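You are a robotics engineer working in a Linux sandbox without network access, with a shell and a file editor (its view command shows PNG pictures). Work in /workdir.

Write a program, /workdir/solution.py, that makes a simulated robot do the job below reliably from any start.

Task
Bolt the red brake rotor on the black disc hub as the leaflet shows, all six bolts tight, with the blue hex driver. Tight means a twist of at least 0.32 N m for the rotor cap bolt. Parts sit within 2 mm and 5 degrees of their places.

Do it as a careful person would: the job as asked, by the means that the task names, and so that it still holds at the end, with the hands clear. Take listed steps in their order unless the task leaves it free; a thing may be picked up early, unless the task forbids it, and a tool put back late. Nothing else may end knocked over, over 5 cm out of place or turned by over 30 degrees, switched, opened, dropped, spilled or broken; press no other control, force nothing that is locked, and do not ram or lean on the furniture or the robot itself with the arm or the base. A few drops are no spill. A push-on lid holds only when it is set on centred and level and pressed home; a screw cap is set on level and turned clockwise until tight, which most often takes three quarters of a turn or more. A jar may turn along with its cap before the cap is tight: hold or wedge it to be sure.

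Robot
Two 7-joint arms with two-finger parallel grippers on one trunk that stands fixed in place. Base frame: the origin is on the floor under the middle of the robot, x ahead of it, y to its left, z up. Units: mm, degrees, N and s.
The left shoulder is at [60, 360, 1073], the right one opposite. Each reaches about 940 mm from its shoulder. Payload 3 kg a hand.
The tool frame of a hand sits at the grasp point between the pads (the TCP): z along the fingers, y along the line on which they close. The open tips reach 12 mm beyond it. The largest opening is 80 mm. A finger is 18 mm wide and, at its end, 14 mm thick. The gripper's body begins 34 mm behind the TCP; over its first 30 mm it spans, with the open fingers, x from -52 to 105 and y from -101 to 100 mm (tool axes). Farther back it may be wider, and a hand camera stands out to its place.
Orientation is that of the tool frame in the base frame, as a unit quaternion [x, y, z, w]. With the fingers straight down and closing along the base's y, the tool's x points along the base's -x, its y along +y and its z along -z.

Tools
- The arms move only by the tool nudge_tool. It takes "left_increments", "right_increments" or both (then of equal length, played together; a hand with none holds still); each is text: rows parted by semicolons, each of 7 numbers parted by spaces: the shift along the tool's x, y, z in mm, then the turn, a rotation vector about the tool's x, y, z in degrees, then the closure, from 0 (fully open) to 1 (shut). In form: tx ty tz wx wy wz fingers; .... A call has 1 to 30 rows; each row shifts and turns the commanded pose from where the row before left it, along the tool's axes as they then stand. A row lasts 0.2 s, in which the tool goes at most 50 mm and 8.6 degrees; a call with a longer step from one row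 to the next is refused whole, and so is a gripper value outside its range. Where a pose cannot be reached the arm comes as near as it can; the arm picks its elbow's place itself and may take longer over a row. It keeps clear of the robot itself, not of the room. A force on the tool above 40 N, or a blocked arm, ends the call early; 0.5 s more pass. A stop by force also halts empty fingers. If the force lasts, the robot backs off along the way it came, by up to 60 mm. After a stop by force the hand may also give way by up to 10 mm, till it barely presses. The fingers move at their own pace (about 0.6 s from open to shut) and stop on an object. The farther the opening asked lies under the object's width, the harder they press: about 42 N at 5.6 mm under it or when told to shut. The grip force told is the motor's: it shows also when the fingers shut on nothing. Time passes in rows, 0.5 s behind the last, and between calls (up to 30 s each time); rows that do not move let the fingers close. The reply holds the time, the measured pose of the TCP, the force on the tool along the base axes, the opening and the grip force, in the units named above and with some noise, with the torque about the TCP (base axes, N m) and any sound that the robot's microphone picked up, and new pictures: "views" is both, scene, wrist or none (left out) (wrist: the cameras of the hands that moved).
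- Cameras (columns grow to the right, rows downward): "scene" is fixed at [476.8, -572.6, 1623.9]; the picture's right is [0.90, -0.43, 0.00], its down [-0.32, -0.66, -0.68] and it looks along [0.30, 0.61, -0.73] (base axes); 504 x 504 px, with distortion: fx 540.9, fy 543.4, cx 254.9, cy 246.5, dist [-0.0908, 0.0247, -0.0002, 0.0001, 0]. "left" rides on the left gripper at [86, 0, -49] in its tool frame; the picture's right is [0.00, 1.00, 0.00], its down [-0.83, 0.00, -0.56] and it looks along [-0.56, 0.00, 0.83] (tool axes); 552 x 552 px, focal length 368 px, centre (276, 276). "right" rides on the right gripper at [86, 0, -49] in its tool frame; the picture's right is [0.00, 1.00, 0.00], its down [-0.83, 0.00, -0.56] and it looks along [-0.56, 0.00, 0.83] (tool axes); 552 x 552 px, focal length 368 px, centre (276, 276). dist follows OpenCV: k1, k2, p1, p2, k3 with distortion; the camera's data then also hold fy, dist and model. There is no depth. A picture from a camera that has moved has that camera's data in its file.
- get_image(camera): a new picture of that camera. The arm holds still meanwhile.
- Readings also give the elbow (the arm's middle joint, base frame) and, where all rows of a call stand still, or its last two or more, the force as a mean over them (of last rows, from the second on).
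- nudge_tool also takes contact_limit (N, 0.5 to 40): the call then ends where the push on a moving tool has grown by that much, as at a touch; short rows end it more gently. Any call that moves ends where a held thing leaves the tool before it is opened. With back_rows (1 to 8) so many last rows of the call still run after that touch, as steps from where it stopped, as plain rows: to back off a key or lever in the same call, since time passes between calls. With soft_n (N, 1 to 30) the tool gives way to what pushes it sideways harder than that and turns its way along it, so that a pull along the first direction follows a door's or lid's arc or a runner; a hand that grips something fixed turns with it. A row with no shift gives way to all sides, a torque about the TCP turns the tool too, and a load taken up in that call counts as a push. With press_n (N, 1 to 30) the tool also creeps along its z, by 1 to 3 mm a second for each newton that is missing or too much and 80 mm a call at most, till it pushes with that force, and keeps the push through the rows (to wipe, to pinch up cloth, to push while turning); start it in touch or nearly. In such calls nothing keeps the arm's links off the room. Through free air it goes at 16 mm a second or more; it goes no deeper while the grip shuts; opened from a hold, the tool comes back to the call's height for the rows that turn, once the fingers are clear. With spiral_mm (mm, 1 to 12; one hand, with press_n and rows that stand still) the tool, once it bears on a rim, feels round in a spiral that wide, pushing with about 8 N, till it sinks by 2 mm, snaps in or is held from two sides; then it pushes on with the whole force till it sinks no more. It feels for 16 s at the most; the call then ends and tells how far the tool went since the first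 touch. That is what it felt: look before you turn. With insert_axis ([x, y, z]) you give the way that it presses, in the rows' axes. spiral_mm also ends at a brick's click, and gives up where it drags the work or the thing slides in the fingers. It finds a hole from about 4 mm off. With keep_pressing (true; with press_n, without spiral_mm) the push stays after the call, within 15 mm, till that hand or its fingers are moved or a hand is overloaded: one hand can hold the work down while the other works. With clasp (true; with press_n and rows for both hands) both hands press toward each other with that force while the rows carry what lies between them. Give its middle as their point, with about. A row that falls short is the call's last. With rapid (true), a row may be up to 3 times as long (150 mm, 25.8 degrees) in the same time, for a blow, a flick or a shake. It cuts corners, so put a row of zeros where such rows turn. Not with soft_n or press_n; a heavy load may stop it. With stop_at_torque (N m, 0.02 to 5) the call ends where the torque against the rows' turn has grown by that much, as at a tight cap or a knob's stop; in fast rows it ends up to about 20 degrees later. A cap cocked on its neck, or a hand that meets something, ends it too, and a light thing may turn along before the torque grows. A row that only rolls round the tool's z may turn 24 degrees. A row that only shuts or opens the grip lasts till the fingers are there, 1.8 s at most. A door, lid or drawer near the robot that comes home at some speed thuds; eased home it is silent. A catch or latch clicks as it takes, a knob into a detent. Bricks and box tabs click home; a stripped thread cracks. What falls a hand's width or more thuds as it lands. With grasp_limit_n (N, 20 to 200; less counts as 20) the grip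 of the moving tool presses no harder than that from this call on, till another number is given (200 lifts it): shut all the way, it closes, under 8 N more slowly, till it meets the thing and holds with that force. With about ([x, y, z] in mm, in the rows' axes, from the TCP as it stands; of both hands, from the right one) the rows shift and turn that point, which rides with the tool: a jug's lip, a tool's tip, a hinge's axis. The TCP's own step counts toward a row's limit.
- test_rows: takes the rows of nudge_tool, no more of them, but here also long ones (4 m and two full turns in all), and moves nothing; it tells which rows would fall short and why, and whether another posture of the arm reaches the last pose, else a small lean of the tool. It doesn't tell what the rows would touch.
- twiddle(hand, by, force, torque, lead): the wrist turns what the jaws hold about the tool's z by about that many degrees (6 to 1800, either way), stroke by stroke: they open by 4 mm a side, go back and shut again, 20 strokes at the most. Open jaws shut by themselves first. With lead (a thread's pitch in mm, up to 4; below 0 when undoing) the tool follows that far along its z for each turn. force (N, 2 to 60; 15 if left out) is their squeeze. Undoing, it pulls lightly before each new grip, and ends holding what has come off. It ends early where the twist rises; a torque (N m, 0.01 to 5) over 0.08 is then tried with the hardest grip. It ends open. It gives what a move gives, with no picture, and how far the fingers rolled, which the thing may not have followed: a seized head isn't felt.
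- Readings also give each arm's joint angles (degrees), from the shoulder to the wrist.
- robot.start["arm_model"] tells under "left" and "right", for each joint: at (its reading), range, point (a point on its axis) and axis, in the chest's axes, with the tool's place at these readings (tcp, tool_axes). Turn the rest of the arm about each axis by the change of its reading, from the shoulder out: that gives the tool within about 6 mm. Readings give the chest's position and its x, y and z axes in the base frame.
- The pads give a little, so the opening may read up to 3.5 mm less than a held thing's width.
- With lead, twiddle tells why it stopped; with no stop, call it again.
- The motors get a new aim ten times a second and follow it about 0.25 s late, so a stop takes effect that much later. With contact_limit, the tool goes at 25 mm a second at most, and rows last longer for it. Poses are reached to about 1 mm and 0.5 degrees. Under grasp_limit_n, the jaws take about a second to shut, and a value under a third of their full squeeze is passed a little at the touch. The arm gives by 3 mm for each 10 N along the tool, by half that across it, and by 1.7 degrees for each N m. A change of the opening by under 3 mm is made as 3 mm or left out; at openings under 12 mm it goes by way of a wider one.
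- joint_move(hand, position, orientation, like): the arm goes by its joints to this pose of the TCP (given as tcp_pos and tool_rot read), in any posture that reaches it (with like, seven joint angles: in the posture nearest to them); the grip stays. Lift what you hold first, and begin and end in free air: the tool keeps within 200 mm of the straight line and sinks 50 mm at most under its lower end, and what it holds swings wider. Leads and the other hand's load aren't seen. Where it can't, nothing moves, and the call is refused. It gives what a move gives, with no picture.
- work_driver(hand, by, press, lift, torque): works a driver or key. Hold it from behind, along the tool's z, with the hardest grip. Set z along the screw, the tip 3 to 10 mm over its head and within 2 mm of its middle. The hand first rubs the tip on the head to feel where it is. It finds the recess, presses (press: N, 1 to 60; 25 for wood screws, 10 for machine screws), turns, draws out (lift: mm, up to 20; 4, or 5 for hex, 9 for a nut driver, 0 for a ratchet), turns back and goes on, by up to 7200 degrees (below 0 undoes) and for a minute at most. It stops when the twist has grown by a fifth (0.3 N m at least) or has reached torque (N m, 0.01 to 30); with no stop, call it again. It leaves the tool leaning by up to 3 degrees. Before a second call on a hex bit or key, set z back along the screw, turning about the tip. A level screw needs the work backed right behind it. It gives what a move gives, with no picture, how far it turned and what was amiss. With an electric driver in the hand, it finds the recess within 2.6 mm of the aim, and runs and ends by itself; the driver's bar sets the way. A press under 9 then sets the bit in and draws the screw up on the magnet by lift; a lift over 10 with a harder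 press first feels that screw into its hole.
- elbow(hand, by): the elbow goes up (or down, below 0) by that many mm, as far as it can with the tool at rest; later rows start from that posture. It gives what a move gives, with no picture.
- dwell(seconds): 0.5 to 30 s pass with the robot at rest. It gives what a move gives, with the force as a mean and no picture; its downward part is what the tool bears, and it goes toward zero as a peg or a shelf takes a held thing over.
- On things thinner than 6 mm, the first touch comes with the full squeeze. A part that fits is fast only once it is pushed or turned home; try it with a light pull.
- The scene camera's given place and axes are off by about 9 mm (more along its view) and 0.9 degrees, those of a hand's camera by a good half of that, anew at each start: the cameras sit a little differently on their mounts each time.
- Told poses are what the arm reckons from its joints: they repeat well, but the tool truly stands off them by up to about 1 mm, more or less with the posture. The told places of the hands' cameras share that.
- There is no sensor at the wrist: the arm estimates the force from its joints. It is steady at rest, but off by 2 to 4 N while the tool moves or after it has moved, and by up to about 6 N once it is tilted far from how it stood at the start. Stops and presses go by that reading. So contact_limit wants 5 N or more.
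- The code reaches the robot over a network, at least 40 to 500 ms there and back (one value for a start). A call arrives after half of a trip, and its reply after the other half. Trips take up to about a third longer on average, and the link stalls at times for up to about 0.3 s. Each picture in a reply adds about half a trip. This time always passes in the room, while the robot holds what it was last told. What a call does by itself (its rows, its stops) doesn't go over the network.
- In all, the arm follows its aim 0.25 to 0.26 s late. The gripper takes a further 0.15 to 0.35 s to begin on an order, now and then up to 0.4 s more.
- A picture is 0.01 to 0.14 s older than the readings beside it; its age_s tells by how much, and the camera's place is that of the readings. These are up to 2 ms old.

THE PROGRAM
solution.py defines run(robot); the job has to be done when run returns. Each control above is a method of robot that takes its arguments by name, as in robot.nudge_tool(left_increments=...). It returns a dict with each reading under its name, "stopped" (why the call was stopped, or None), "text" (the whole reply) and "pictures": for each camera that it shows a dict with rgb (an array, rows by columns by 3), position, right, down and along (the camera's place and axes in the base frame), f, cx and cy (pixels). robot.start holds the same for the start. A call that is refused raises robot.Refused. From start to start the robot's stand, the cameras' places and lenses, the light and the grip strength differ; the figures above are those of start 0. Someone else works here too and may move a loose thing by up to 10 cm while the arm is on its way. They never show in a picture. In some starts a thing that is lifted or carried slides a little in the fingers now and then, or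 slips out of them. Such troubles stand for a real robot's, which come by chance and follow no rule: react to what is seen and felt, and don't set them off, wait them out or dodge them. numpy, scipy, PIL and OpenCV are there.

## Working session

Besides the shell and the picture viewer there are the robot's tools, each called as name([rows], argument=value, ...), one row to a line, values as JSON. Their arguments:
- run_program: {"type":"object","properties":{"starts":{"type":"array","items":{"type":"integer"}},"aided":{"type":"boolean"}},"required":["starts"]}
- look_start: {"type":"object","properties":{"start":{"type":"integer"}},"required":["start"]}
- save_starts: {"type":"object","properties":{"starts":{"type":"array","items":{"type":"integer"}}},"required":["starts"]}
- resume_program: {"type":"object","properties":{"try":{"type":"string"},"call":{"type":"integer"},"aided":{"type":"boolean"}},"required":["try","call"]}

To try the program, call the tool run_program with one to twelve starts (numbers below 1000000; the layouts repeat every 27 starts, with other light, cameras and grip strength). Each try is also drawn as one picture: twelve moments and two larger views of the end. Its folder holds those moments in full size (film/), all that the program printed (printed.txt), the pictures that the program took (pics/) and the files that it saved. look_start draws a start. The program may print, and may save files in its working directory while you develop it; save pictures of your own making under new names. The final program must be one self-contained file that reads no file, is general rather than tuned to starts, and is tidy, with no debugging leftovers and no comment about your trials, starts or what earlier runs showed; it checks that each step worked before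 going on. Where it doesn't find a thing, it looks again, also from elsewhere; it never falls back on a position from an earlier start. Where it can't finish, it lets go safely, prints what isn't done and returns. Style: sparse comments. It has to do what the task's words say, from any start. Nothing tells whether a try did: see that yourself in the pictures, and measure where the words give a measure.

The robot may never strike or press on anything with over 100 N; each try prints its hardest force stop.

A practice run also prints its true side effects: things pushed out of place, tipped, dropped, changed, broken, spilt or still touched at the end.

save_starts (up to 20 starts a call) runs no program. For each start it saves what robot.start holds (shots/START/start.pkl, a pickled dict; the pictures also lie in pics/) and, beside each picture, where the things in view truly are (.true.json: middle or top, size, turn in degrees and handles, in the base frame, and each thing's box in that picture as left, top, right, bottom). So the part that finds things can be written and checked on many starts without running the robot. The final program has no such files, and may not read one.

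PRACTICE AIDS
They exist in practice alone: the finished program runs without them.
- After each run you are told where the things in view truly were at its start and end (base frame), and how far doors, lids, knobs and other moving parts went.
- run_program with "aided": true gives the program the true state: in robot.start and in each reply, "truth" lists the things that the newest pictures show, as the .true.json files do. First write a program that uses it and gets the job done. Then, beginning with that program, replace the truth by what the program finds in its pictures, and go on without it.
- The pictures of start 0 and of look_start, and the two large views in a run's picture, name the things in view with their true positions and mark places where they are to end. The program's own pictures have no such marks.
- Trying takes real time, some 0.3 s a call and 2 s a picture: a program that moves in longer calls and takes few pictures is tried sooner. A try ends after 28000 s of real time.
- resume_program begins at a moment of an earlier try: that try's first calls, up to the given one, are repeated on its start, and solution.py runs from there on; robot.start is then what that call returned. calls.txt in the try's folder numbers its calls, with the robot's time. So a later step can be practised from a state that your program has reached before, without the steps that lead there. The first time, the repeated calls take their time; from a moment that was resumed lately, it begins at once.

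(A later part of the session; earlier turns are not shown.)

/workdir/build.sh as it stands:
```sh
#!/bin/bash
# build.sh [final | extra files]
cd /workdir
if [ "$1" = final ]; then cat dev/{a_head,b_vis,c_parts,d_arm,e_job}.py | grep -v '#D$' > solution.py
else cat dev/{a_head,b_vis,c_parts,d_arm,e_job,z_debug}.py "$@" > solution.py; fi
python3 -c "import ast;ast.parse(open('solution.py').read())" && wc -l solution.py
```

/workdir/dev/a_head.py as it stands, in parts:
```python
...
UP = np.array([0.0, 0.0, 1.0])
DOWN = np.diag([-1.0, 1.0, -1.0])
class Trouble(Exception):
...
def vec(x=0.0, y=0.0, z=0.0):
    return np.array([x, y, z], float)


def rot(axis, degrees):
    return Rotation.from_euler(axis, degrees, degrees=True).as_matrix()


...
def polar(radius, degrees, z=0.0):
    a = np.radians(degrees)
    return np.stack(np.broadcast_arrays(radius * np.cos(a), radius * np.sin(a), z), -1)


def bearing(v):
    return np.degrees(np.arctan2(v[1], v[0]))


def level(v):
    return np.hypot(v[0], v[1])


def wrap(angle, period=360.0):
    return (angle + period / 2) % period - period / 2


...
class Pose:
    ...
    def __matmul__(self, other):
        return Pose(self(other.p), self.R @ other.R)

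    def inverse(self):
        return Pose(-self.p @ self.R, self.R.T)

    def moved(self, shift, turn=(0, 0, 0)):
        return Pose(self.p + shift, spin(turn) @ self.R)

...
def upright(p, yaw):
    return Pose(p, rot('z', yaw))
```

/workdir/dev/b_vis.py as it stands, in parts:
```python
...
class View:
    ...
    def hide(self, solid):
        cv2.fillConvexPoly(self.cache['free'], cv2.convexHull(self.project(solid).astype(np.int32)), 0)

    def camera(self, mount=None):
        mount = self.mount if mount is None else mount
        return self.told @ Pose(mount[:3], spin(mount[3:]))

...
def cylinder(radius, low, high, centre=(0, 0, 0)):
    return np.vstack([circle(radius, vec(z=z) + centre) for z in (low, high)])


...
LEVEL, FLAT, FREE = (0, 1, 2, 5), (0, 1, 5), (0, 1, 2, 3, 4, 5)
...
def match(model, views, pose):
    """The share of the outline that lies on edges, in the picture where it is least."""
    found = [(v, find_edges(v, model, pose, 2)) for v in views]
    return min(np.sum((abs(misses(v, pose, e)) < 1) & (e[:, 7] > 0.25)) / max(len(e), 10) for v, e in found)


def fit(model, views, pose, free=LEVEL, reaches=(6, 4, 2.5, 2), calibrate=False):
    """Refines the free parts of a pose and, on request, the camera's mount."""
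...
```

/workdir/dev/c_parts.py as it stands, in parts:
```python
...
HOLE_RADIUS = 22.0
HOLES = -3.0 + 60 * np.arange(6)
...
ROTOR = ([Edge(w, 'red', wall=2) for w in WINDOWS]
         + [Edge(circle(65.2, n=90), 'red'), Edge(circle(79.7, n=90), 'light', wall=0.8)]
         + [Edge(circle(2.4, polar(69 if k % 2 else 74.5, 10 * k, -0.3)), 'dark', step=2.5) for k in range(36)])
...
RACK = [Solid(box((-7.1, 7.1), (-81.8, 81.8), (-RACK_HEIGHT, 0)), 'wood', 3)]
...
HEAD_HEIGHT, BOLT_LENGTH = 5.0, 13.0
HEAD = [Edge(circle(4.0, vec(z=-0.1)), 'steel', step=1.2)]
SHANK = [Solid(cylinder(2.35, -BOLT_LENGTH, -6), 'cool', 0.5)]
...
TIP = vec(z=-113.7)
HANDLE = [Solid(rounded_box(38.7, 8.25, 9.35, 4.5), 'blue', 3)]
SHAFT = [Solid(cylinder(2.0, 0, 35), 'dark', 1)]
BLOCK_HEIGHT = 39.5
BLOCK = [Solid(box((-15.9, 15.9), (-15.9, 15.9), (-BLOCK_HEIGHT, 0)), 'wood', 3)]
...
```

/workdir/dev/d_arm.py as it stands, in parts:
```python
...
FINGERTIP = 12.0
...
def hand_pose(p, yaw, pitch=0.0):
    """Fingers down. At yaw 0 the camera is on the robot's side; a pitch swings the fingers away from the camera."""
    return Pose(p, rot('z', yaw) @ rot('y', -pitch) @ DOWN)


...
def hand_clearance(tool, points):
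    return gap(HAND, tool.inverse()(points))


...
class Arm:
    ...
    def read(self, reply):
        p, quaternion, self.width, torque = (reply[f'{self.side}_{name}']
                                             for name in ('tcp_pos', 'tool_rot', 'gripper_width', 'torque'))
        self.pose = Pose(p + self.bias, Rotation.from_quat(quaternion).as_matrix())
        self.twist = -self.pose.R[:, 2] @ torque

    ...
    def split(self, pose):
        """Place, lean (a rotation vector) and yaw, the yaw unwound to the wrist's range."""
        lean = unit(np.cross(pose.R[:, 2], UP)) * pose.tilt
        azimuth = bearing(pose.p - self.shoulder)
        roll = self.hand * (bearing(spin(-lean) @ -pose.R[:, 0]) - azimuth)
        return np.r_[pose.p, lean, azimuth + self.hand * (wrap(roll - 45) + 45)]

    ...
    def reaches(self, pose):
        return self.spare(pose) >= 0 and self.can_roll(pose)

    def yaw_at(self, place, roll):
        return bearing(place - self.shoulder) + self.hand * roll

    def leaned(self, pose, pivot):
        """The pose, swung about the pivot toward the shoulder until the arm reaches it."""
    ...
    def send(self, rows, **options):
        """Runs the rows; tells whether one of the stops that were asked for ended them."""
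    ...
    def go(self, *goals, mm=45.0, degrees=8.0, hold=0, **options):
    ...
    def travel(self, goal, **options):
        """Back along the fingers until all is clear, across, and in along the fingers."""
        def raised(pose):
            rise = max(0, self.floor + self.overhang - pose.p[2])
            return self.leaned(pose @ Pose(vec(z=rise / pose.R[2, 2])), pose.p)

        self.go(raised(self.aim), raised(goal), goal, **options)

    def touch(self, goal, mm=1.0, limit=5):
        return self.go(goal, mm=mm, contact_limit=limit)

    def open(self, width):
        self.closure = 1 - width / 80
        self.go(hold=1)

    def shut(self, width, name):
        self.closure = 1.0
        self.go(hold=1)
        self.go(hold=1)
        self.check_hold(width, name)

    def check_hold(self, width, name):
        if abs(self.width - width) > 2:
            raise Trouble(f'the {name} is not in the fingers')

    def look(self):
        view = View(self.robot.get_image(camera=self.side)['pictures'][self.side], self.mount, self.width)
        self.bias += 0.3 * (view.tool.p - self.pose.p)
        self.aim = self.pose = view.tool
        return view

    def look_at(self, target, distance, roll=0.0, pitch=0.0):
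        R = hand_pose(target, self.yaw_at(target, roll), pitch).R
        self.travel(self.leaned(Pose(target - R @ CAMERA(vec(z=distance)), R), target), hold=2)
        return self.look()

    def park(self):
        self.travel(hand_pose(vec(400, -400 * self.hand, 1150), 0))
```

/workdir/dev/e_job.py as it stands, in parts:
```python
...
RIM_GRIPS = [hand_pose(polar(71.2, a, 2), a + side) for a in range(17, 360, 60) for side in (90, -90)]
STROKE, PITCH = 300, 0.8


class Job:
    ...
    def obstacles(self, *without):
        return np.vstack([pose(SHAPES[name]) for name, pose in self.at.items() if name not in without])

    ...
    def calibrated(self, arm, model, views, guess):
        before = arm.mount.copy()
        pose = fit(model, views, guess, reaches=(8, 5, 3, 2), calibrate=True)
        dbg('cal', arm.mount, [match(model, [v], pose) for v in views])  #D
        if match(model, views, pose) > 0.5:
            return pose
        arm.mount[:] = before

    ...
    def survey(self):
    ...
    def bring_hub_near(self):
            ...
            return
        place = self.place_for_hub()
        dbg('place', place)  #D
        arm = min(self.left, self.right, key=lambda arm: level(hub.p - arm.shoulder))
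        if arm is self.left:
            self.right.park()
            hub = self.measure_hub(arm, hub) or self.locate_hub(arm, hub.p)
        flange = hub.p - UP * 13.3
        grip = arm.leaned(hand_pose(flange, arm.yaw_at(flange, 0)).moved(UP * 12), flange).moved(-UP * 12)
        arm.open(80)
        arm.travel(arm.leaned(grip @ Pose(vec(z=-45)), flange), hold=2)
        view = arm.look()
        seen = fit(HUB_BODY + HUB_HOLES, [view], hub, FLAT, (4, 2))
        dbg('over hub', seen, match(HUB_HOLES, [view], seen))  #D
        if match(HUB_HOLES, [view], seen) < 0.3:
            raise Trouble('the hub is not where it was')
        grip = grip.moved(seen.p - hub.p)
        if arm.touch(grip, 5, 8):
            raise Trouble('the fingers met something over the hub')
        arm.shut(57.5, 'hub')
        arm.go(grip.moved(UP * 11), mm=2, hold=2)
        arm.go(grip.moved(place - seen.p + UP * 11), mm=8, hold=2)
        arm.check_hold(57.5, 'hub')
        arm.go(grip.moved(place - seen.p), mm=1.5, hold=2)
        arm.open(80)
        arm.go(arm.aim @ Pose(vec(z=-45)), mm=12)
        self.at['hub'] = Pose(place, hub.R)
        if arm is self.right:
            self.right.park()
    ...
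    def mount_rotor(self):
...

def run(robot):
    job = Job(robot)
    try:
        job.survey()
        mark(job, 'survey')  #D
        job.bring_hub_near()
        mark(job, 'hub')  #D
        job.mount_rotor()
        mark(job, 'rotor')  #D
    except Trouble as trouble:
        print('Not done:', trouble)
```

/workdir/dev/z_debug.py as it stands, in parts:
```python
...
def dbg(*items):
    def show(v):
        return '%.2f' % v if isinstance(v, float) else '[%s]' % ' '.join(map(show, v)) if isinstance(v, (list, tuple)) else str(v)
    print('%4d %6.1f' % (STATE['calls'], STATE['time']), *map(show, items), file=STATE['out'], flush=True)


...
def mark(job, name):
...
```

```bash
cd /workdir; cut -c1-210 runs/017_start0/trace.txt; echo; sed -n '/===== survey/,$p' runs/017_start4/trace.txt | cut -c1-210
```

```text
   1    2.6     l go 6 <593.30 191.50 1105.20 y174.96 t0.16> e [ 0.36 -0.19 -0.19] f [-0.40 1.50 1.20] tw 0.09 w 80.00 g 0.10  
   2    2.6     look 0 e [-0.6   0.08 -0.61] [0.15 0.13 0.15] bias [-0.29  0.08 -0.13]
   2    2.6         TRUE red brake rotor [760.00 240.00 838.00] -70.00 0 [837.00 839.00]
   2    2.6         TRUE black disc hub [785.00 70.00 877.00] -90.00 0 [809.00 945.00]
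   2    2.6         TRUE blue hex driver [800.00 -120.00 871.00] -90.00 0 [809.00 933.00]
   3    5.3     l go 7 <691.71 256.48 965.37 y170.66 t11.99> e [ 1.06 -0.65  0.67] f [-0.40 0.10 0.30] tw 0.21 w 80.00 g 0.10  
   4    5.3     look 1 e [ 0.41 -0.31  0.32] [-0.14  0.1  -0.14] bias [-0.48  0.18 -0.23]
   5    8.6     l go 11 <730.22 214.08 977.97 y-139.29 t0.32> e [ 0.14 -0.84  0.5 ] f [-1.20 -0.50 -1.20] tw 0.04 w 80.00 g 0.10  
   6    8.6     look 2 e [ 0.02 -0.61  0.61] [-0.19 -0.22 -0.04] bias [-0.52  0.25 -0.2 ]
   6    8.6         TRUE slotted brake rotor [1125.00 125.00 801.00] -80.00 0 [800.00 802.00]
   7   13.1     l go 17 <741.58 285.15 977.10 y120.77 t0.26> e [ 0.14  0.54 -0.36] f [-0.30 -0.60 0.70] tw 0.03 w 80.00 g 0.10  
   8   13.1     look 3 e [-0.27  0.56 -0.44] [0.16 0.08 0.07] bias [-0.64  0.26 -0.22]
   8   13.1 cal [ 1.95  0.56 -0.05  0.05 -0.39 -0.27] [0.81 0.95 0.99]
   8   13.1 rotor <759.07 241.06 837.82 y-10.01 t0.00>
   9   16.7     l go 10 <400.16 399.96 1149.08 y-179.89 t0.26> e [ 0.16 -0.04 -0.92] f [1.10 0.20 1.70] tw -0.16 w 80.00 g 0.10  
  10   18.5     r go 5 <573.10 -184.40 1073.30 y-173.35 t0.16> e [-0.14  0.13  0.09] f [0.50 -0.20 0.90] tw 0.03 w 80.00 g 0.10  
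  11   18.5     look 4 e [-0.14 -0.72  0.1 ] [ 0.1  -0.06 -0.01] bias [-0.   -0.25  0.  ]
  12   20.9     r go 6 <606.70 -132.55 957.50 y-157.29 t14.97> e [ 0.08  0.42 -0.16] f [0.40 0.60 0.90] tw -0.01 w 80.00 g 0.00  
  13   20.9     look 5 e [-0.   -0.22  0.05] [-0.2  -0.01 -0.02] bias [-0.03 -0.45  0.07]
  14   24.2     r go 11 <643.27 -77.35 975.47 y152.59 t0.34> e [0.67 0.12 0.05] f [-0.40 1.10 1.20] tw -0.01 w 80.00 g 0.10  
  15   24.2     look 6 e [ 0.21 -0.15 -0.19] [0.3  0.05 0.05] bias [-0.16 -0.53 -0.01]
  16   29.0     r go 18 <679.84 -148.13 975.09 y-97.54 t0.16> e [ 0.17  0.36 -0.32] f [-1.00 0.10 -0.20] tw 0.04 w 80.00 g 0.00  
  17   29.0     look 7 e [ 0.23  0.29 -0.18] [-0.06 -0.07 -0.13] bias [-0.15 -0.55  0.03]
  17   29.0 cal [-0.81  0.36 -1.07 -0.2  -0.    0.64] [0.90 0.99 1.00]
  17   29.0 rack <689.37 -100.41 827.21 y0.00 t0.00>
  18   32.8     r go 13 <643.85 -122.55 1153.23 y-169.90 t0.47> e [0.1  0.25 0.03] f [-0.30 0.80 -0.10] tw -0.05 w 80.00 g 0.00  
  19   32.8     look 8 e [-0.01  0.21 -0.26] [-0.35  0.05 -0.05] bias [-0.18 -0.56 -0.05]
  20   36.4     r go 12 <802.52 -134.66 1022.05 y-92.11 t0.11> e [-0.28  0.92  0.56] f [-1.20 0.10 0.20] tw -0.03 w 80.00 g 0.10  
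  21   36.4     look 9 e [-0.27  0.92  0.59] [0.12 0.07 0.01] bias [-0.18 -0.56 -0.04]
  22   39.5     r go 10 <789.72 -127.66 1021.56 y-151.98 t0.16> e [-0.23 -0.15  0.07] f [0.70 -0.50 0.00] tw -0.02 w 80.00 g 0.00  
  23   39.5     look 10 e [ 0.08 -0.39 -0.18] [0.12 0.05 0.08] bias [-0.09 -0.63 -0.12]
  23   39.5 handle 0.93
  23   39.5 driver <799.29 -120.64 922.62 y90.03 t0.00>
  24   42.3     r go 8 <635.71 23.67 1153.48 y-157.85 t0.34> e [-0.04  0.73 -0.72] f [-0.30 -0.10 0.40] tw 0.03 w 80.00 g 0.10  
  25   42.3     look 11 e [-0.08  0.35 -0.67] [ 0.04 -0.22  0.31] bias [-0.1  -0.74 -0.1 ]
  26   44.8     r go 7 <756.00 66.96 1016.60 y-179.55 t10.21> e [-0.33 -0.87 -0.67] f [-0.40 0.20 0.50] tw 0.03 w 80.00 g 0.10  
  27   44.8     look 12 e [-0.42 -0.83 -0.68] [-0.02  0.32 -0.07] bias [-0.13 -0.73 -0.1 ]
  28   48.0     r go 10 <768.07 48.57 1017.50 y-119.16 t10.85> e [ 0.37 -0.17  0.23] f [0.20 0.50 1.60] tw 0.14 w 80.00 g 0.00  
  29   48.0     look 13 e [ 0.58 -0.17  0.46] [ 0.24 -0.1  -0.23] bias [-0.06 -0.73 -0.03]
  29   48.0 hub <784.82 69.48 929.62 y-29.89 t0.00> 0.96 0.52
  29   48.0 hub <784.82 69.48 929.62 y-29.89 t0.00>
  29   48.0 ===== survey
  29   48.0 place [661.82  78.48 929.62]
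  30   52.8     r go 14 <400.94 -400.33 1152.07 y-179.66 t0.36> e [ 0.94 -0.33  2.07] f [-1.40 1.60 -0.20] tw -0.02 w 80.00 g 0.20  
  31   56.3     l go 14 <762.86 65.96 1019.28 y-172.07 t8.05> e [ 0.04 -0.37  0.18] f [-1.20 0.50 1.30] tw -0.03 w 80.00 g 0.10  
  32   56.3     look 14 e [-0.01 -0.21  0.19] [-0.03 -0.03 -0.19] bias [-0.66  0.31 -0.22]
  33   59.4     l go 10 <771.44 87.31 1019.58 y128.17 t8.00> e [0.36 0.35 0.48] f [-1.70 0.10 0.10] tw 0.31 w 80.00 g 0.00  
  34   59.4     look 15 e [0.26 0.47 0.36] [-0.15  0.19  0.04] bias [-0.69  0.34 -0.26]
  34   59.4 hub <784.54 70.80 929.31 y-29.97 t0.00> 0.94 0.63
  35   60.7     l go 1 <771.41 87.34 1019.54 y128.32 t8.00> e [ 0.07 -0.08  0.09] f [-1.70 0.00 0.10] tw 0.29 w 80.00 g 0.10  
  36   62.9     l go 7 <784.41 70.74 961.24 y158.44 t0.36> e [-0.13 -0.06  0.23] f [-0.60 0.00 1.00] tw -0.04 w 80.00 g 0.20  
  37   62.9     look 16 e [-0.1   0.05 -0.02] [ 0.06 -0.3   0.2 ] bias [-0.68  0.37 -0.33]
  37   62.9 over hub <784.09 70.77 929.31 y-29.98 t0.00> 0.87
  38   65.8     l go 9 <784.62 71.37 915.57 y157.99 t0.36> e [ 0.53  0.6  -0.44] f [0.10 0.10 1.40] tw 0.03 w 80.00 g 0.10  
  39   67.7     l go 1 <784.52 70.57 915.77 y157.99 t0.26> e [ 0.43 -0.2  -0.24] f [-1.20 -1.60 0.80] tw 0.17 w 57.80 g 42.00  
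  40   68.7     l go 1 <784.52 70.67 915.77 y157.99 t0.26> e [ 0.43 -0.1  -0.24] f [-1.20 -1.60 0.70] tw 0.18 w 57.80 g 42.00  
  41   71.0     l go 8 <784.72 71.07 919.07 y157.99 t0.49> e [ 0.63  0.3  -7.94] f [0.40 0.40 -19.40] tw -0.13 w 57.80 g 42.70  
  42   75.4     l go 18 <662.02 79.07 926.57 y157.85 t0.32> e [ 0.21  0.6  -0.75] f [-0.30 0.90 -18.90] tw 0.04 w 57.80 g 42.60  
  43   78.1     l go 10 <662.52 78.67 915.57 y157.85 t0.32> e [ 0.71  0.2  -0.75] f [-0.60 0.20 -15.40] tw 0.26 w 57.80 g 42.30  
  44   79.4     l go 1 <662.12 78.87 915.67 y157.85 t0.32> e [ 0.31  0.4  -0.65] f [-0.60 1.20 1.30] tw -0.06 w 79.60 g 0.10  
  45   81.2     l go 4 <662.12 79.27 960.37 y157.99 t0.26> e [ 0.31  0.8  -0.95] f [-0.40 2.40 -0.20] tw -0.15 w 79.60 g 0.00  
  45   81.2 ===== hub
  46   83.3     l go 7 <640.02 77.17 1018.17 y-174.96 t7.93> e [ 0.35  0.6  -0.93] f [-0.50 2.00 0.20] tw 0.05 w 79.60 g 0.00  
  47   83.3     look 17 e [ 0.53  0.63 -1.42] [0.16 0.18 0.06] bias [-0.62  0.38 -0.48]
  47   83.3         TRUE black disc hub [663.00 78.00 877.00] -90.00 0 [809.00 945.00]
  48   86.5     l go 10 <648.98 96.38 1019.42 y124.55 t8.10> e [-0.12 -0.32  0.32] f [-0.30 -0.50 1.00] tw 0.04 w 79.60 g 0.00  
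  49   86.5     look 18 e [-0.02 -0.14  0.7 ] [-0.07 -0.06 -0.31] bias [-0.59  0.43 -0.37]
  49   86.5 hub <662.96 79.22 929.12 y-29.99 t0.00> 0.98 0.65
  49   86.5 grip <-68.09 -20.82 2.00 y107.00 t0.00> 7.18
  50   88.6     l go 1 <649.01 96.43 1019.53 y124.55 t8.10> e [-0.07 -0.13 -0.26] f [-0.20 -0.50 1.00] tw 0.03 w 28.10 g 0.00  
  51   91.1     l go 9 <687.91 232.63 869.73 y97.13 t0.36> e [-0.5   0.24 -0.08] f [0.20 0.20 1.40] tw 0.23 w 28.10 g 0.00  
  52   91.1     look 19 e [-0.58  0.18  0.33] [ 0.14 -0.25  0.1 ] bias [-0.62  0.42 -0.25]
  52   91.1 over rotor <759.27 240.41 837.82 y-9.97 t0.00> 0.74
  53   93.8     l go 8 <689.18 231.82 839.45 y96.97 t0.16> e [ 0.58  0.12 -0.36] f [0.10 0.90 0.70] tw 0.13 w 28.10 g 0.00  
  54   95.2     l go 1 <689.18 231.62 839.55 y96.97 t0.16> e [ 0.58 -0.08 -0.26] f [0.40 0.90 0.80] tw 0.12 w 17.70 g 41.50  
  55   96.2     l go 1 <689.18 231.62 839.55 y96.97 t0.16> e [ 0.58 -0.08 -0.26] f [0.00 0.90 0.90] tw 0.13 w 17.70 g 41.90  
  56   97.9     l go 5 <689.48 231.62 859.95 y97.13 t0.16> e [ 0.88 -0.08  0.14] f [-0.90 0.30 0.20] tw -0.02 w 17.70 g 41.70  
  57  101.7     l go 15 <594.28 94.72 963.55 y77.09 t0.34> e [ 0.7  -0.5   0.44] f [-0.20 0.00 -0.90] tw -0.04 w 17.70 g 42.40  
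  58  101.7     look 20 e [ 0.73 -0.3   0.97] [-0.32  0.34  0.02] bias [-0.61  0.48 -0.09]
  58  101.7         TRUE red brake rotor [664.00 79.00 962.00] -90.00 0 [960.00 964.00]
  58  101.7 held <663.24 79.14 961.95 y-30.00 t0.44> 0.60 <-67.57 -20.82 2.15 y107.04 t0.27>
  59  104.6     l go 9 <594.19 95.48 937.51 y77.02 t0.23> e [ 0.16  0.52 -0.75] f [-1.20 1.40 0.10] tw 0.09 w 17.70 g 42.00  
  60  105.5     l go 1 <594.29 95.68 937.61 y77.09 t0.23> e [ 0.26  0.72 -0.65] f [-1.20 1.20 0.10] tw 0.09 w 17.70 g 42.00  
  61  105.5     look 21 e [ 0.01  0.56 -0.79] [ 0.04  0.01 -0.04] bias [-0.68  0.43 -0.13]
  61  105.5         TRUE red brake rotor [664.00 79.00 935.00] -90.00 0 [934.00 937.00]
  61  105.5 held <662.96 79.64 934.90 y-30.02 t0.33> 0.64 <-67.63 -20.72 2.17 y107.03 t0.07>
  62  106.9     l go 1 <594.22 95.63 937.57 y77.09 t0.23> e [0.17 0.11 0.1 ] f [-1.20 1.20 0.10] tw 0.09 w 17.70 g 41.80  
  63  107.8     l go 1 <594.22 95.13 936.17 y76.93 t0.58> e [ 0.19  0.06 -0.11] f [-2.00 1.60 0.70] tw -0.08 w 17.70 g 41.70  
  64  109.7     l go 10 <594.02 94.73 935.47 y77.09 t0.58> e [0. 0. 0.] f [-1.00 1.90 0.20] tw 0.14 w 17.70 g 41.50 stopped in row 5 (left hand): the force on the tool changed by as much as was asked; the comma
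  64  109.7 set True <662.98 78.94 933.58 y-29.94 t0.51>
  65  111.0     l go 1 <594.02 94.73 935.67 y77.09 t0.58> e [0.  0.  0.2] f [-0.40 1.90 1.00] tw 0.04 w 27.80 g 0.00  
  66  112.8     l go 5 <594.12 95.03 960.87 y77.09 t0.58> e [0.1 0.3 0.4] f [-0.20 0.80 0.80] tw 0.04 w 27.80 g 0.10  
  67  117.0     l go 17 <633.32 77.03 1035.37 y-174.93 t4.93> e [0.39 0.45 0.24] f [-1.20 0.60 -0.60] tw -0.19 w 27.80 g 0.00  
  68  117.0     look 22 e [0.67 0.35 0.37] [-0.37  0.14 -0.06] bias [-0.6   0.4  -0.09]
  68  117.0         TRUE red brake rotor [664.00 79.00 931.00] -90.00 0 [930.00 932.00]
  69  120.0     l go 10 <645.50 103.50 1035.11 y124.91 t4.77> e [-0.16 -0.41 -0.02] f [0.20 -1.60 1.70] tw 0.01 w 27.80 g 0.00  
  70  120.0     look 23 e [-0.19 -0.42 -0.06] [ 0.3  -0.08 -0.09] bias [-0.61  0.4  -0.1 ]
  70  120.0 mounted <663.07 79.43 931.35 y-29.95 t0.16> 0.85 <662.85 79.24 929.12 y-29.99 t0.00> 0.89 <662.96 79.22 929.12 y-29.99 t0.00>
  71  123.0     l go 9 <399.29 400.60 1149.20 y-179.66 t0.41> e [-0.71  0.6  -0.8 ] f [1.10 -1.50 -0.30] tw 0.06 w 27.80 g 0.10  
  71  123.0 ===== rotor

  29   51.8 ===== survey
  29   51.8 place [712.27   0.23 929.04]
  30   53.5     r go 1 <814.43 -49.81 1017.54 y-126.96 t9.94> e [ 0.01 -0.23 -0.04] f [-1.40 0.00 1.90] tw -0.06 w 80.00 g 0.00  
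  31   55.8     r go 7 <823.33 -35.11 958.94 y-156.90 t13.16> e [-0.15 -0.31 -0.34] f [-1.00 -1.90 1.40] tw 0.08 w 80.00 g 0.00  
  32   55.8     look 14 e [-0.65 -0.58 -0.04] [ 0.16 -0.02 -0.01] bias [0.78 0.01 0.03]
  32   55.8 over hub <835.05 -30.22 929.04 y-30.05 t0.00> 0.85
  33   59.1     r go 10 <832.48 -31.09 915.63 y-156.90 t13.16> e [-0.09  0.19  0.2 ] f [-1.90 -2.10 2.00] tw 0.17 w 80.00 g 0.00  
  34   61.0     r go 1 <832.88 -31.19 916.23 y-156.75 t12.86> e [0.31 0.09 0.8 ] f [-2.10 -1.70 2.40] tw 0.11 w 57.80 g 33.00  
  35   62.1     r go 1 <832.88 -31.19 916.23 y-156.75 t12.86> e [0.31 0.09 0.8 ] f [-2.40 -1.80 2.40] tw 0.11 w 57.80 g 33.00  
  36   64.5     r go 8 <832.08 -30.89 916.53 y-156.64 t12.36> e [-0.49  0.39 -9.9 ] f [2.20 0.80 -12.80] tw 0.19 w 57.80 g 33.20  
  37   69.0     r go 18 <712.78 -8.69 931.43 y-158.28 t13.39> e [ 2.99 -7.86  5.  ] f [2.40 -16.30 9.80] tw -0.48 w 56.90 g 33.00  
  38   71.8     r go 10 <710.48 -6.59 928.93 y-157.53 t13.39> e [ 0.69 -5.76 13.5 ] f [-8.30 -18.30 21.40] tw -0.18 w 56.90 g 33.00  
  39   74.4     r go 1 <713.68 -7.09 930.63 y-157.66 t13.37> e [ 3.89 -6.26 15.2 ] f [-1.30 -0.80 2.10] tw 0.04 w 79.80 g 0.10  
  40   76.0     r go 4 <699.58 -4.39 958.93 y-156.75 t12.86> e [-0.9   0.41 -0.35] f [-0.10 -1.80 0.20] tw -0.06 w 79.80 g 0.10  
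  41   79.5     r go 13 <399.28 -398.69 1150.43 y-179.77 t0.51> e [-0.72  1.31  0.43] f [-0.50 -0.40 1.90] tw -0.06 w 79.80 g 0.10  
  41   79.5 ===== hub
  42   83.9     l go 14 <690.80 -0.80 1018.31 y-178.88 t8.04> e [ 0.75 -0.6  -0.21] f [-0.80 -0.30 1.70] tw -0.05 w 80.00 g 0.10  
  43   83.9     look 15 e [ 0.98 -1.03 -0.22] [ 0.39  0.03 -0.06] bias [-0.23 -0.73 -0.19]
  43   83.9         TRUE black disc hub [805.00 -25.00 877.00] -104.00 0 [809.00 945.00]
  43   83.9         TRUE blue hex driver [850.00 -219.00 871.00] -90.00 0 [809.00 933.00]
  44   87.3     l go 10 <700.47 19.27 1018.21 y121.24 t8.26> e [-0.31  0.01 -0.31] f [-1.20 -0.90 1.40] tw -0.04 w 80.00 g 0.00  
  45   87.3     look 16 e [-0.45  0.07 -0.17] [-0.02 -0.33  0.2 ] bias [-0.27 -0.71 -0.15]
  45   87.3 hub <709.66 1.11 934.19 y-16.78 t0.00> 0.00 0.04
  46   90.3     l go 8 <591.33 41.99 1154.05 y160.89 t0.11> e [-0.21  0.48 -0.17] f [-1.10 -1.00 1.00] tw 0.00 w 80.00 g 0.10  
  47   90.3     look 17 e [-0.05  0.03 -0.25] [ 0.03  0.15 -0.33] bias [-0.23 -0.85 -0.17]
  48   93.5     l go 8 <779.37 -24.25 1018.13 y-177.00 t9.93> e [0.41 0.92 0.64] f [-2.10 -0.10 2.30] tw -0.03 w 80.00 g 0.10  
  49   93.5     look 18 e [0.33 0.79 0.54] [-0.29  0.16  0.14] bias [-0.25 -0.89 -0.2 ]
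  50   96.8     l go 10 <789.45 -5.39 1017.20 y122.56 t9.93> e [ 0.26  0.05 -0.29] f [-1.20 -0.80 -0.50] tw -0.06 w 80.00 g 0.10  
  51   96.8     look 19 e [ 0.07  0.35 -0.42] [0.03 0.11 0.11] bias [-0.31 -0.8  -0.24]
  51   96.8 hub <804.18 -26.41 929.18 y16.17 t0.00> 0.96 0.66
  51   96.8 hub <804.18 -26.41 929.18 y16.17 t0.00>
  51   96.8 grip <-52.07 48.56 2.00 y47.00 t0.00> 5.49
  52   99.0     l go 1 <789.39 -5.40 1017.16 y122.56 t9.93> e [ 0.13 -0.31  0.09] f [-1.20 -0.70 -0.50] tw -0.06 w 28.10 g 0.00  
  53  103.2     l go 17 <766.89 195.80 870.16 y37.09 t0.00> e [ 0.42 -0.    0.33] f [-1.70 -1.50 0.70] tw 0.01 w 28.10 g 0.00  
  54  103.2     look 20 e [0.53 0.03 0.71] [-0.02  0.02 -0.04] bias [-0.28 -0.79 -0.13]
  54  103.2 over rotor <809.39 139.65 837.83 y-9.92 t0.00> 0.72
  55  106.2     l go 8 <766.52 196.31 839.97 y37.09 t0.11> e [ 0.06 -0.14  0.14] f [-2.40 -0.10 1.60] tw 0.01 w 28.10 g 0.10  
  56  107.6     l go 1 <766.52 196.41 840.07 y37.09 t0.11> e [ 0.06 -0.04  0.24] f [-2.30 0.00 1.80] tw 0.00 w 17.20 g 32.40  
  57  108.6     l go 1 <766.52 196.41 840.07 y37.09 t0.11> e [ 0.06 -0.04  0.24] f [-2.30 0.00 1.80] tw 0.00 w 17.20 g 33.10  
  58  110.6     l go 5 <766.62 196.31 860.37 y37.09 t0.11> e [ 0.16 -0.14  0.54] f [-0.60 0.30 1.10] tw -0.02 w 17.20 g 32.90  
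  59  114.7     l go 16 <740.62 5.61 962.87 y63.09 t0.36> e [-0.02 -0.12 -0.31] f [-1.40 0.50 0.30] tw -0.02 w 17.20 g 32.90  
  60  114.7     look 21 e [-0.59 -0.13 -0.58] [ 0.07 -0.14 -0.11] bias [-0.45 -0.79 -0.21]
  60  114.7         TRUE red brake rotor [804.00 -24.00 960.00] -43.00 0 [958.00 961.00]
  60  114.7 held <803.54 -25.75 959.27 y16.85 t0.55> 0.62 <-51.70 48.42 2.67 y46.21 t0.68>
  61  117.7     l go 8 <740.75 6.01 938.79 y62.58 t0.57> e [-0.28  0.31 -0.06] f [-0.10 0.40 0.00] tw -0.01 w 17.20 g 33.30  
  62  118.7     l go 1 <740.75 5.91 938.99 y62.58 t0.57> e [-0.28  0.21  0.14] f [0.00 0.50 -0.10] tw -0.02 w 17.20 g 33.10  
  63  118.7     look 22 e [-0.11  0.44  0.12] [0.02 0.22 0.16] bias [-0.39 -0.72 -0.22]
  63  118.7         TRUE red brake rotor [805.00 -25.00 937.00] -44.00 0 [936.00 938.00]
  63  118.7 held <804.13 -25.82 935.83 y16.49 t0.31> 0.61 <-51.55 48.58 2.81 y46.06 t0.76>
  64  120.3     l go 1 <740.81 5.98 938.98 y62.58 t0.57> e [-0.12 -0.16  0.02] f [-0.20 0.40 -0.10] tw -0.01 w 17.20 g 32.60  
  65  121.3     l go 1 <741.41 6.08 936.68 y62.11 t0.89> e [ 0.27  0.18 -0.31] f [-0.60 0.10 0.30] tw 0.00 w 17.20 g 33.30  
  66  124.5     l go 10 <741.31 5.68 932.88 y62.11 t1.06> e [0. 0. 0.] f [-1.30 -0.20 2.40] tw 0.03 w 17.20 g 32.80 stopped in row 10 (left hand): the force on the tool changed by as much as was asked; the comm
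  66  124.5 set True <804.29 -26.78 930.51 y16.05 t0.38>
  67  125.8     l go 1 <741.31 5.68 932.78 y62.11 t1.06> e [ 0.   0.  -0.1] f [-0.80 -0.10 1.80] tw 0.05 w 27.30 g 0.00  
  68  127.6     l go 5 <741.81 5.68 957.68 y62.11 t1.06> e [ 0.5  0.  -0.2] f [-1.90 -0.30 1.80] tw -0.07 w 27.30 g 0.10  
  69  132.3     l go 19 <769.31 -24.92 1033.38 y-177.26 t8.13> e [ 0.95 -0.13 -0.03] f [-1.90 -0.60 0.10] tw 0.06 w 27.30 g 0.00  
  70  132.3     look 23 e [ 0.64 -0.41 -0.24] [ 0.29  0.1  -0.14] bias [-0.49 -0.81 -0.28]
  70  132.3         TRUE red brake rotor [805.00 -25.00 931.00] -44.00 0 [930.00 932.00]
  71  135.8     l go 11 <782.21 2.19 1033.52 y122.47 t8.32> e [-0.03  0.23  0.11] f [-1.70 -1.20 1.20] tw -0.05 w 27.30 g 0.00  
  72  135.8     look 24 e [-0.05  0.3  -0.02] [ 0.08 -0.21  0.11] bias [-0.49 -0.79 -0.32]
  72  135.8 mounted <804.35 -26.20 931.15 y16.07 t0.10> 0.80 <804.05 -26.40 929.18 y16.17 t0.00> 0.91 <804.18 -26.41 929.18 y16.17 t0.00>
  73  140.1     l go 13 <398.81 399.31 1149.78 y-179.77 t0.11> e [-1.19 -0.69 -0.22] f [-1.70 -0.70 1.90] tw -0.09 w 27.30 g 0.00  
  73  140.1 ===== rotor
```

View /workdir/runs/017_start4/film.png

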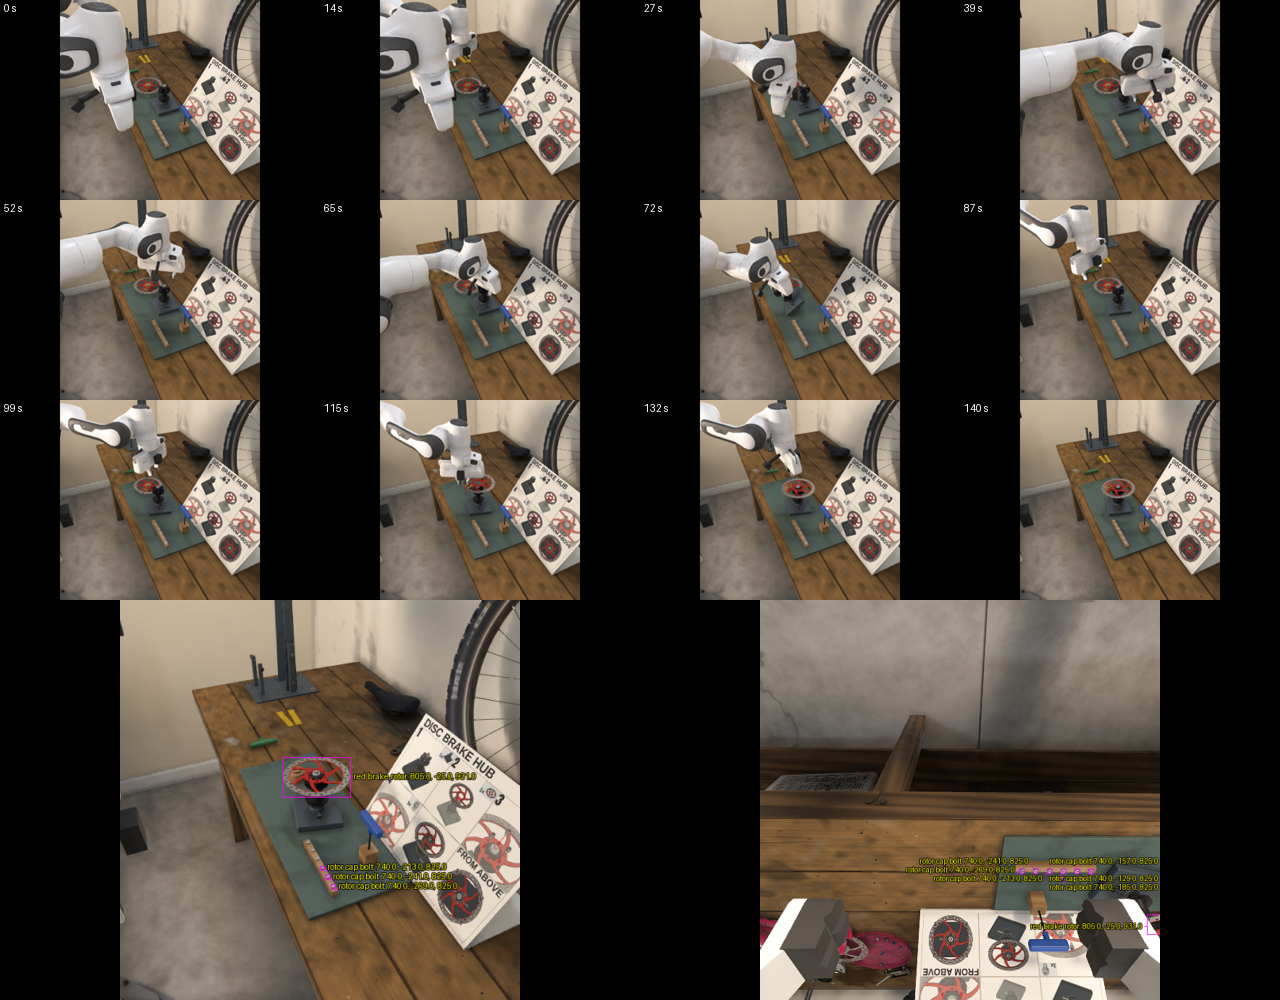

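```bash
cd /workdir; python3 - <<'E'
s=open('dev/d_arm.py').read()
s=s.replace("self.bias += 0.3 *","self.bias += 0.5 *")
s=s.replace("""    def touch(self, goal""","""    def settle(self, goal, within=0.25):
        for _ in range(4):
            self.go(goal, mm=5, hold=1)
            if level(self.pose.p - goal.p) < within:
                break
            self.aim = Pose(self.pose.p, self.aim.R)

    def roll(self, angle, pivot, step, before=(), after=0, **options):
        \"\"\"Turns about the tool's z through a point of the tool, clockwise as seen from above.\"\"\"
        n = int(np.ceil(abs(angle) / step))
        self.aim = self.aim @ Pose(pivot + vec(z=sum(before)), rot('z', angle)) @ Pose(-pivot)
        rows = [[0, 0, z, 0, 0, 0] for z in before] + [[0, 0, 0, 0, 0, angle / n]] * n + [[0] * 6] * after
        return self.send(rows, about=pivot.round(2).tolist(), **options)

    def touch(self, goal""")
open('dev/d_arm.py','w').write(s)

s=open('dev/e_job.py').read()
s=s.replace("""        grip = arm.leaned(hand_pose(flange, arm.yaw_at(flange, 0)).moved(UP * 12), flange).moved(-UP * 12)
""","""        grip = Pose(flange, arm.leaned(hand_pose(flange + UP * 25, arm.yaw_at(flange, 0)), flange + UP * 25).R)
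""")
old=s[s.index("        arm.go(grip.moved(UP * 11), mm=2, hold=2)"):s.index("        arm.open(80)\n        arm.go(arm.aim @")]
new='''        for lift in range(10, 31, 4):
            arm.go(grip.moved(UP * lift), mm=2, hold=5)
            if arm.pose.p[2] > grip.p[2] + 4:
                break
        arm.go(hold=8)
        arm.go(grip.moved(UP * 10), mm=2, hold=5)
        arm.go(grip.moved(place - seen.p + UP * 10), mm=5, hold=2, contact_limit=8)
        arm.check_hold(57.5, 'hub')
        arm.go(grip.moved(place - seen.p), mm=1.5, hold=2)
'''
s=s.replace(old,new)
old=s[s.index("\n\ndef run(robot):"):]
new='''
    # ------------------------------------------------------------ the bolts

    def hole(self, number, height=0.0):
        """A point over one of the holes, that high above the rotor."""
        return self.at['rotor'](polar(HOLE_RADIUS, self.first_hole + ORDER[number], height))

    def see_rotor(self, view):
        rotor = fit(ROTOR, [view], self.at['rotor'])
        dbg('rotor', rotor, match(ROTOR, [view], rotor))  #D
        if match(ROTOR, [view], rotor) < 0.45:
            raise Trouble('the rotor is not where it was')
        self.at['rotor'] = rotor

    def learn_holes(self):
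        arm, rotor = self.right, self.at['rotor']
        views = [arm.look_at(rotor.p, 190, *turn) for turn in ((-60,), (10, 15), (90,), (170,))]
        self.at['rotor'] = self.calibrated(arm, ROTOR, views, upright(rotor.p, rotor.yaw))
        self.first_hole = min(HOLES, key=lambda a: abs(wrap(rotor.yaw + a - self.at['rack'].yaw + 90)))

    def plan_bolt(self, head, number):
        """How to take this bolt and how to hold it over its hole, clear of everything else."""
        arm, others, hole = self.right, self.obstacles(), self.hole(number, STARTED)
        inward = bearing(self.at['rotor'].p - hole)
        for pitch, offset in BOLT_GRIPS:
            places = [over_head(hole, inward + 180 * (offset > 0) + turn, pitch, offset) for turn in (0, 10, -10)]
            place = next(filter(arm.reaches, places), None)
            picks = [over_head(head, self.at['rack'].yaw + yaw, pitch, offset) for yaw in range(0, 360, 10)
                     if abs(wrap(yaw - 90, 180)) > 15]
            rooms = {p: min(hand_clearance(p.moved(UP * z), others) for z in (0, 15)) for p in picks if arm.reaches(p)}
            if place and max(rooms.values(), default=0) > 9:
                dbg('plan', pitch, offset, max(rooms.values()))  #D
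                return max(rooms, key=lambda p: min(rooms[p], 25) - abs(arm.split(p) - arm.split(place))[6] / 60), place
        raise Trouble('there is no room for the hand at the rack')

    def take_bolt(self, number):
        arm, rack = self.right, self.at['rack']
        slot = max(self.slots, key=lambda slot: level(rack(slot) - self.at['hub'].p))
        head = rack(slot) + UP * HEAD_HEIGHT
        pick, place = self.plan_bolt(head, number)
        arm.open(14)
        arm.travel(pick.moved(UP * 16), hold=2)
        view = arm.look()
        seen = fit(RACK, [view], rack, FLAT)
        bolt = fit(HEAD, [view], Pose(seen(slot) + UP * HEAD_HEIGHT), (0, 1), (4, 2))
        dbg('rack', seen, match(RACK, [view], seen), bolt.p - head, bolt.p - seen(slot), match(HEAD, [view], bolt))  #D
        if match(RACK, [view], seen) < 0.45 or match(HEAD, [view], bolt) < 0.4:
            raise Trouble('the bolt is not where it was')
        pick = pick.moved(bolt.p - head)
        arm.go(pick.moved(UP * 3), mm=5)
        if not arm.touch(pick.moved(-UP * 4), 0.7) or abs(arm.pose.p[2] - pick.p[2] + TIP_GAP) > 2.5:
            raise Trouble('the rack was not felt where it was seen')
        dbg('felt', arm.pose.p - pick.p)  #D
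        bolt.p[2] += arm.pose.p[2] - pick.p[2] + TIP_GAP
        arm.go(arm.aim.moved(UP * TIP_GAP))
        arm.shut(7.2, 'bolt')
        self.slots = [other for other in self.slots if other is not slot]
        held = arm.pose.inverse()(bolt.p) * [1, 0, 1]
        arm.go(arm.aim.moved(UP * 13), mm=3)
        return Pose(held, place.R.T), place

    def start_bolt(self, number):
        arm = self.right
        held, place = self.take_bolt(number)
        dbg('held', held)  #D
        arm.travel(place.moved(UP * 7), mm=30, hold=2)
        for miss in PECKS:
            view = arm.look()
            arm.check_hold(7.2, 'bolt')
            self.see_rotor(view)
            bolt = view.tool @ held
            view.hide(bolt(cylinder(3.5, -HEAD_HEIGHT, 0)))
            bolt = fit(SHANK, [view], bolt, (0, 1), (5, 3, 2))
            held = view.tool.inverse() @ bolt
            aim = self.hole(number, BOLT_LENGTH) + view.tool.R @ miss
            goal = Pose(aim - place.R @ held.p, place.R)
            dbg('shank', held, match(SHANK, [view], bolt), aim - bolt.p)  #D
            arm.settle(goal.moved(UP * 1.5))
            arm.touch(goal.moved(-UP * 6), 0.6)
            depth = goal.p[2] - arm.pose.p[2]
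            dbg('depth', depth, arm.pose.p - goal.p)  #D
            if depth > 2.2:
                break
            arm.look()  #D
            arm.go(goal.moved(UP * 3), mm=2, hold=2)
        else:
            raise Trouble('the bolt does not enter its hole')
        arm.open(14)
        arm.go(arm.aim.moved(UP * 22), mm=4, hold=2)
        view = arm.look()
        self.see_rotor(view)
        head = fit(HEAD, [view], Pose(self.hole(number, STARTED)), (0, 1), (4, 2))
        dbg('stands', head.p - self.hole(number, STARTED), match(HEAD, [view], head))  #D
        self.started.append(number)

    # ------------------------------------------------------------ the driver

    def see_driver(self, view, guess):
        """The handle's pose and the tip's place in the hand."""
        handle = fit(HANDLE, [view], view.tool @ guess, (0, 1, 2))
        tip = fit(SHAFT, [view], Pose(handle(TIP), handle.R), (0, 1), (6, 4, 2))
        self.handle, self.tip = view.tool.inverse() @ handle, view.tool.inverse()(tip.p)
        dbg('driver', self.handle, match(HANDLE, [view], handle), self.tip, match(SHAFT, [view], tip))  #D

    def take_driver(self):
        arm, driver, others = self.right, self.at['driver'], self.obstacles('driver')
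        grips = [arm.leaned(hand_pose(driver.p + UP * 2, driver.yaw + turn), driver(TIP)) for turn in (0, 180)]
        grip = max(filter(arm.can_roll, grips), key=lambda g: min(hand_clearance(g, others), 20) + arm.split(g)[6] / 200)
        arm.open(40)
        arm.travel(arm.leaned(grip.moved(UP * 40), grip.p), hold=2)
        view = arm.look()
        seen = fit(HANDLE, [view], driver, FLAT)
        dbg('over driver', seen, match(HANDLE, [view], seen))  #D
        if match(HANDLE, [view], seen) < 0.5:
            raise Trouble('the driver is not where it was')
        grip = seen @ driver.inverse() @ grip
        if arm.touch(grip, 5, 8):
            raise Trouble('the fingers met the driver')
        arm.shut(17, 'driver')
        self.at['driver'] = seen
        self.stow = arm.pose
        arm.go(*(arm.leaned(grip.moved(UP * z), seen(TIP) + UP * z) for z in (20, 40, 60)), mm=6, hold=2)
        arm.overhang = 100
        view = arm.look()
        self.see_driver(view, upright(seen.p, seen.yaw).inverse().__matmul__(hand_pose(grip.p, grip.yaw + 180)).inverse())
        self.block = fit(BLOCK, [view], upright(seen(TIP) + UP * BLOCK_HEIGHT, self.at['rack'].yaw), FLAT)
        dbg('block', self.block, match(BLOCK, [view], self.block))  #D

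    def over_screw(self, point, roll):
        arm = self.right
        R = hand_pose(point, arm.yaw_at(point, roll)).R
        return arm.leaned(Pose(point - R @ self.tip + UP * 4, R), point).moved(-UP * 4)

    def tighten(self, number):
        arm, height = self.right, STARTED
        for attempt in range(3):
            arm.travel(self.over_screw(self.hole(number, height + 3), 185), mm=30, hold=2)
            view = arm.look()
            self.see_rotor(view)
            self.see_driver(view, self.handle)
            head = self.hole(number, height)
            arm.settle(self.over_screw(head + UP * 1.5, 185))
            for stroke in range(12):
                seated = arm.roll(STROKE, self.tip, 20, before=[0] * 3, press_n=6, stop_at_torque=0.3)
                sunk = self.hole(number, height)[2] - arm.pose(self.tip)[2]
                dbg('stroke', stroke, sunk, seated)  #D
                if sunk < 1.2 or sunk > 5:
                    break
                if seated:
                    width, rest = arm.width, arm.twist
                    for _ in range(12):
                        arm.roll(3, self.tip, 3, after=3)
                        if arm.twist - rest > 0.55 or arm.width > width + 0.5:
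                            arm.roll(-4, self.tip, 4, after=1)
                            arm.go(arm.pose.moved(UP * 15), mm=3)
                            self.tight.append(number)
                            return
                height = max(height - STROKE / 360 * PITCH, HEAD_HEIGHT)
                arm.roll(arm.split(arm.aim)[6] - arm.yaw_at(head, 185), self.tip, 24, before=[-7, 0])
            arm.aim = arm.pose
            arm.go(arm.pose.moved(UP * 10), mm=3)
        raise Trouble('the driver does not take the bolt')

    def return_driver(self):
        arm = self.right

        def at(depth):
            tip = self.block.p - UP * depth
            return arm.leaned(Pose(tip - R @ self.tip, R), tip)

        R = hand_pose(self.stow.p, arm.split(self.stow)[6]).R
        arm.travel(at(-12), mm=30, hold=2)
        view = arm.look()
        self.see_driver(view, self.handle)
        self.block = fit(BLOCK, [view], self.block, FLAT)
        dbg('block', self.block, match(BLOCK, [view], self.block))  #D
        arm.settle(at(-2))
        if arm.touch(at(5), 1):
            raise Trouble('the driver does not enter its block')
        arm.go(at(20), at(BLOCK_HEIGHT - 3), mm=4, contact_limit=8)
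        arm.touch(at(BLOCK_HEIGHT + 3), 1)
        dbg('stowed', arm.pose(self.tip) - self.block.p)  #D
        arm.open(40)
        arm.overhang = 0
        arm.go(arm.leaned(arm.aim.moved(UP * 35), arm.aim.p), mm=8)


def run(robot):
    job = Job(robot)
    try:
        job.survey()
        mark(job, 'survey')  #D
        job.bring_hub_near()
        mark(job, 'hub')  #D
        job.mount_rotor()
        job.learn_holes()
        mark(job, 'rotor')  #D
        for triple in ((0, 1, 2), (3, 4, 5)):
            for number in triple:
                job.start_bolt(number)
                mark(job, f'bolt{number}')  #D
            job.take_driver()
            mark(job, f'driver{number}')  #D
            for number in triple:
                job.tighten(number)
                mark(job, f'tight{number}')  #D
                if number == 0: break  #D
            job.return_driver()
            mark(job, f'back{number}')  #D
            break  #D
        job.right.park()
    except Trouble as trouble:
        print('Not done:', trouble)
'''
s=s.replace(old,new)
s=s.replace("""STROKE, PITCH = 300, 0.8
""","""ORDER = (0, 120, 240, 180, 60, 300)
BOLT_GRIPS = ((0, -3.5), (0, 3.5), (8, 4.0), (15, 4.5))
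PECKS = [vec(), vec(), vec(0.7), vec(-0.7), vec(0, 0.7), vec(0, -0.7)]
STARTED, TIP_GAP = 10.0, 0.8
STROKE, PITCH = 300, 0.8


def over_head(head, yaw, pitch, offset):
    \"\"\"The fingertips end just short of a bolt head's underside; the bolt lies offset toward the camera.\"\"\"
    R = hand_pose(head, yaw, pitch).R
    depth = HEAD_HEIGHT - TIP_GAP - (9 - offset) * np.sin(np.radians(pitch))
    return Pose(head - UP * depth - R @ vec(offset, 0, FINGERTIP), R)
""")
s=s.replace("upright(seen.p, seen.yaw).inverse().__matmul__(hand_pose(grip.p, grip.yaw + 180)).inverse()","Pose(vec(z=2), DOWN)")
open('dev/e_job.py','w').write(s)
E
./build.sh
```

```text
1094 solution.py
```

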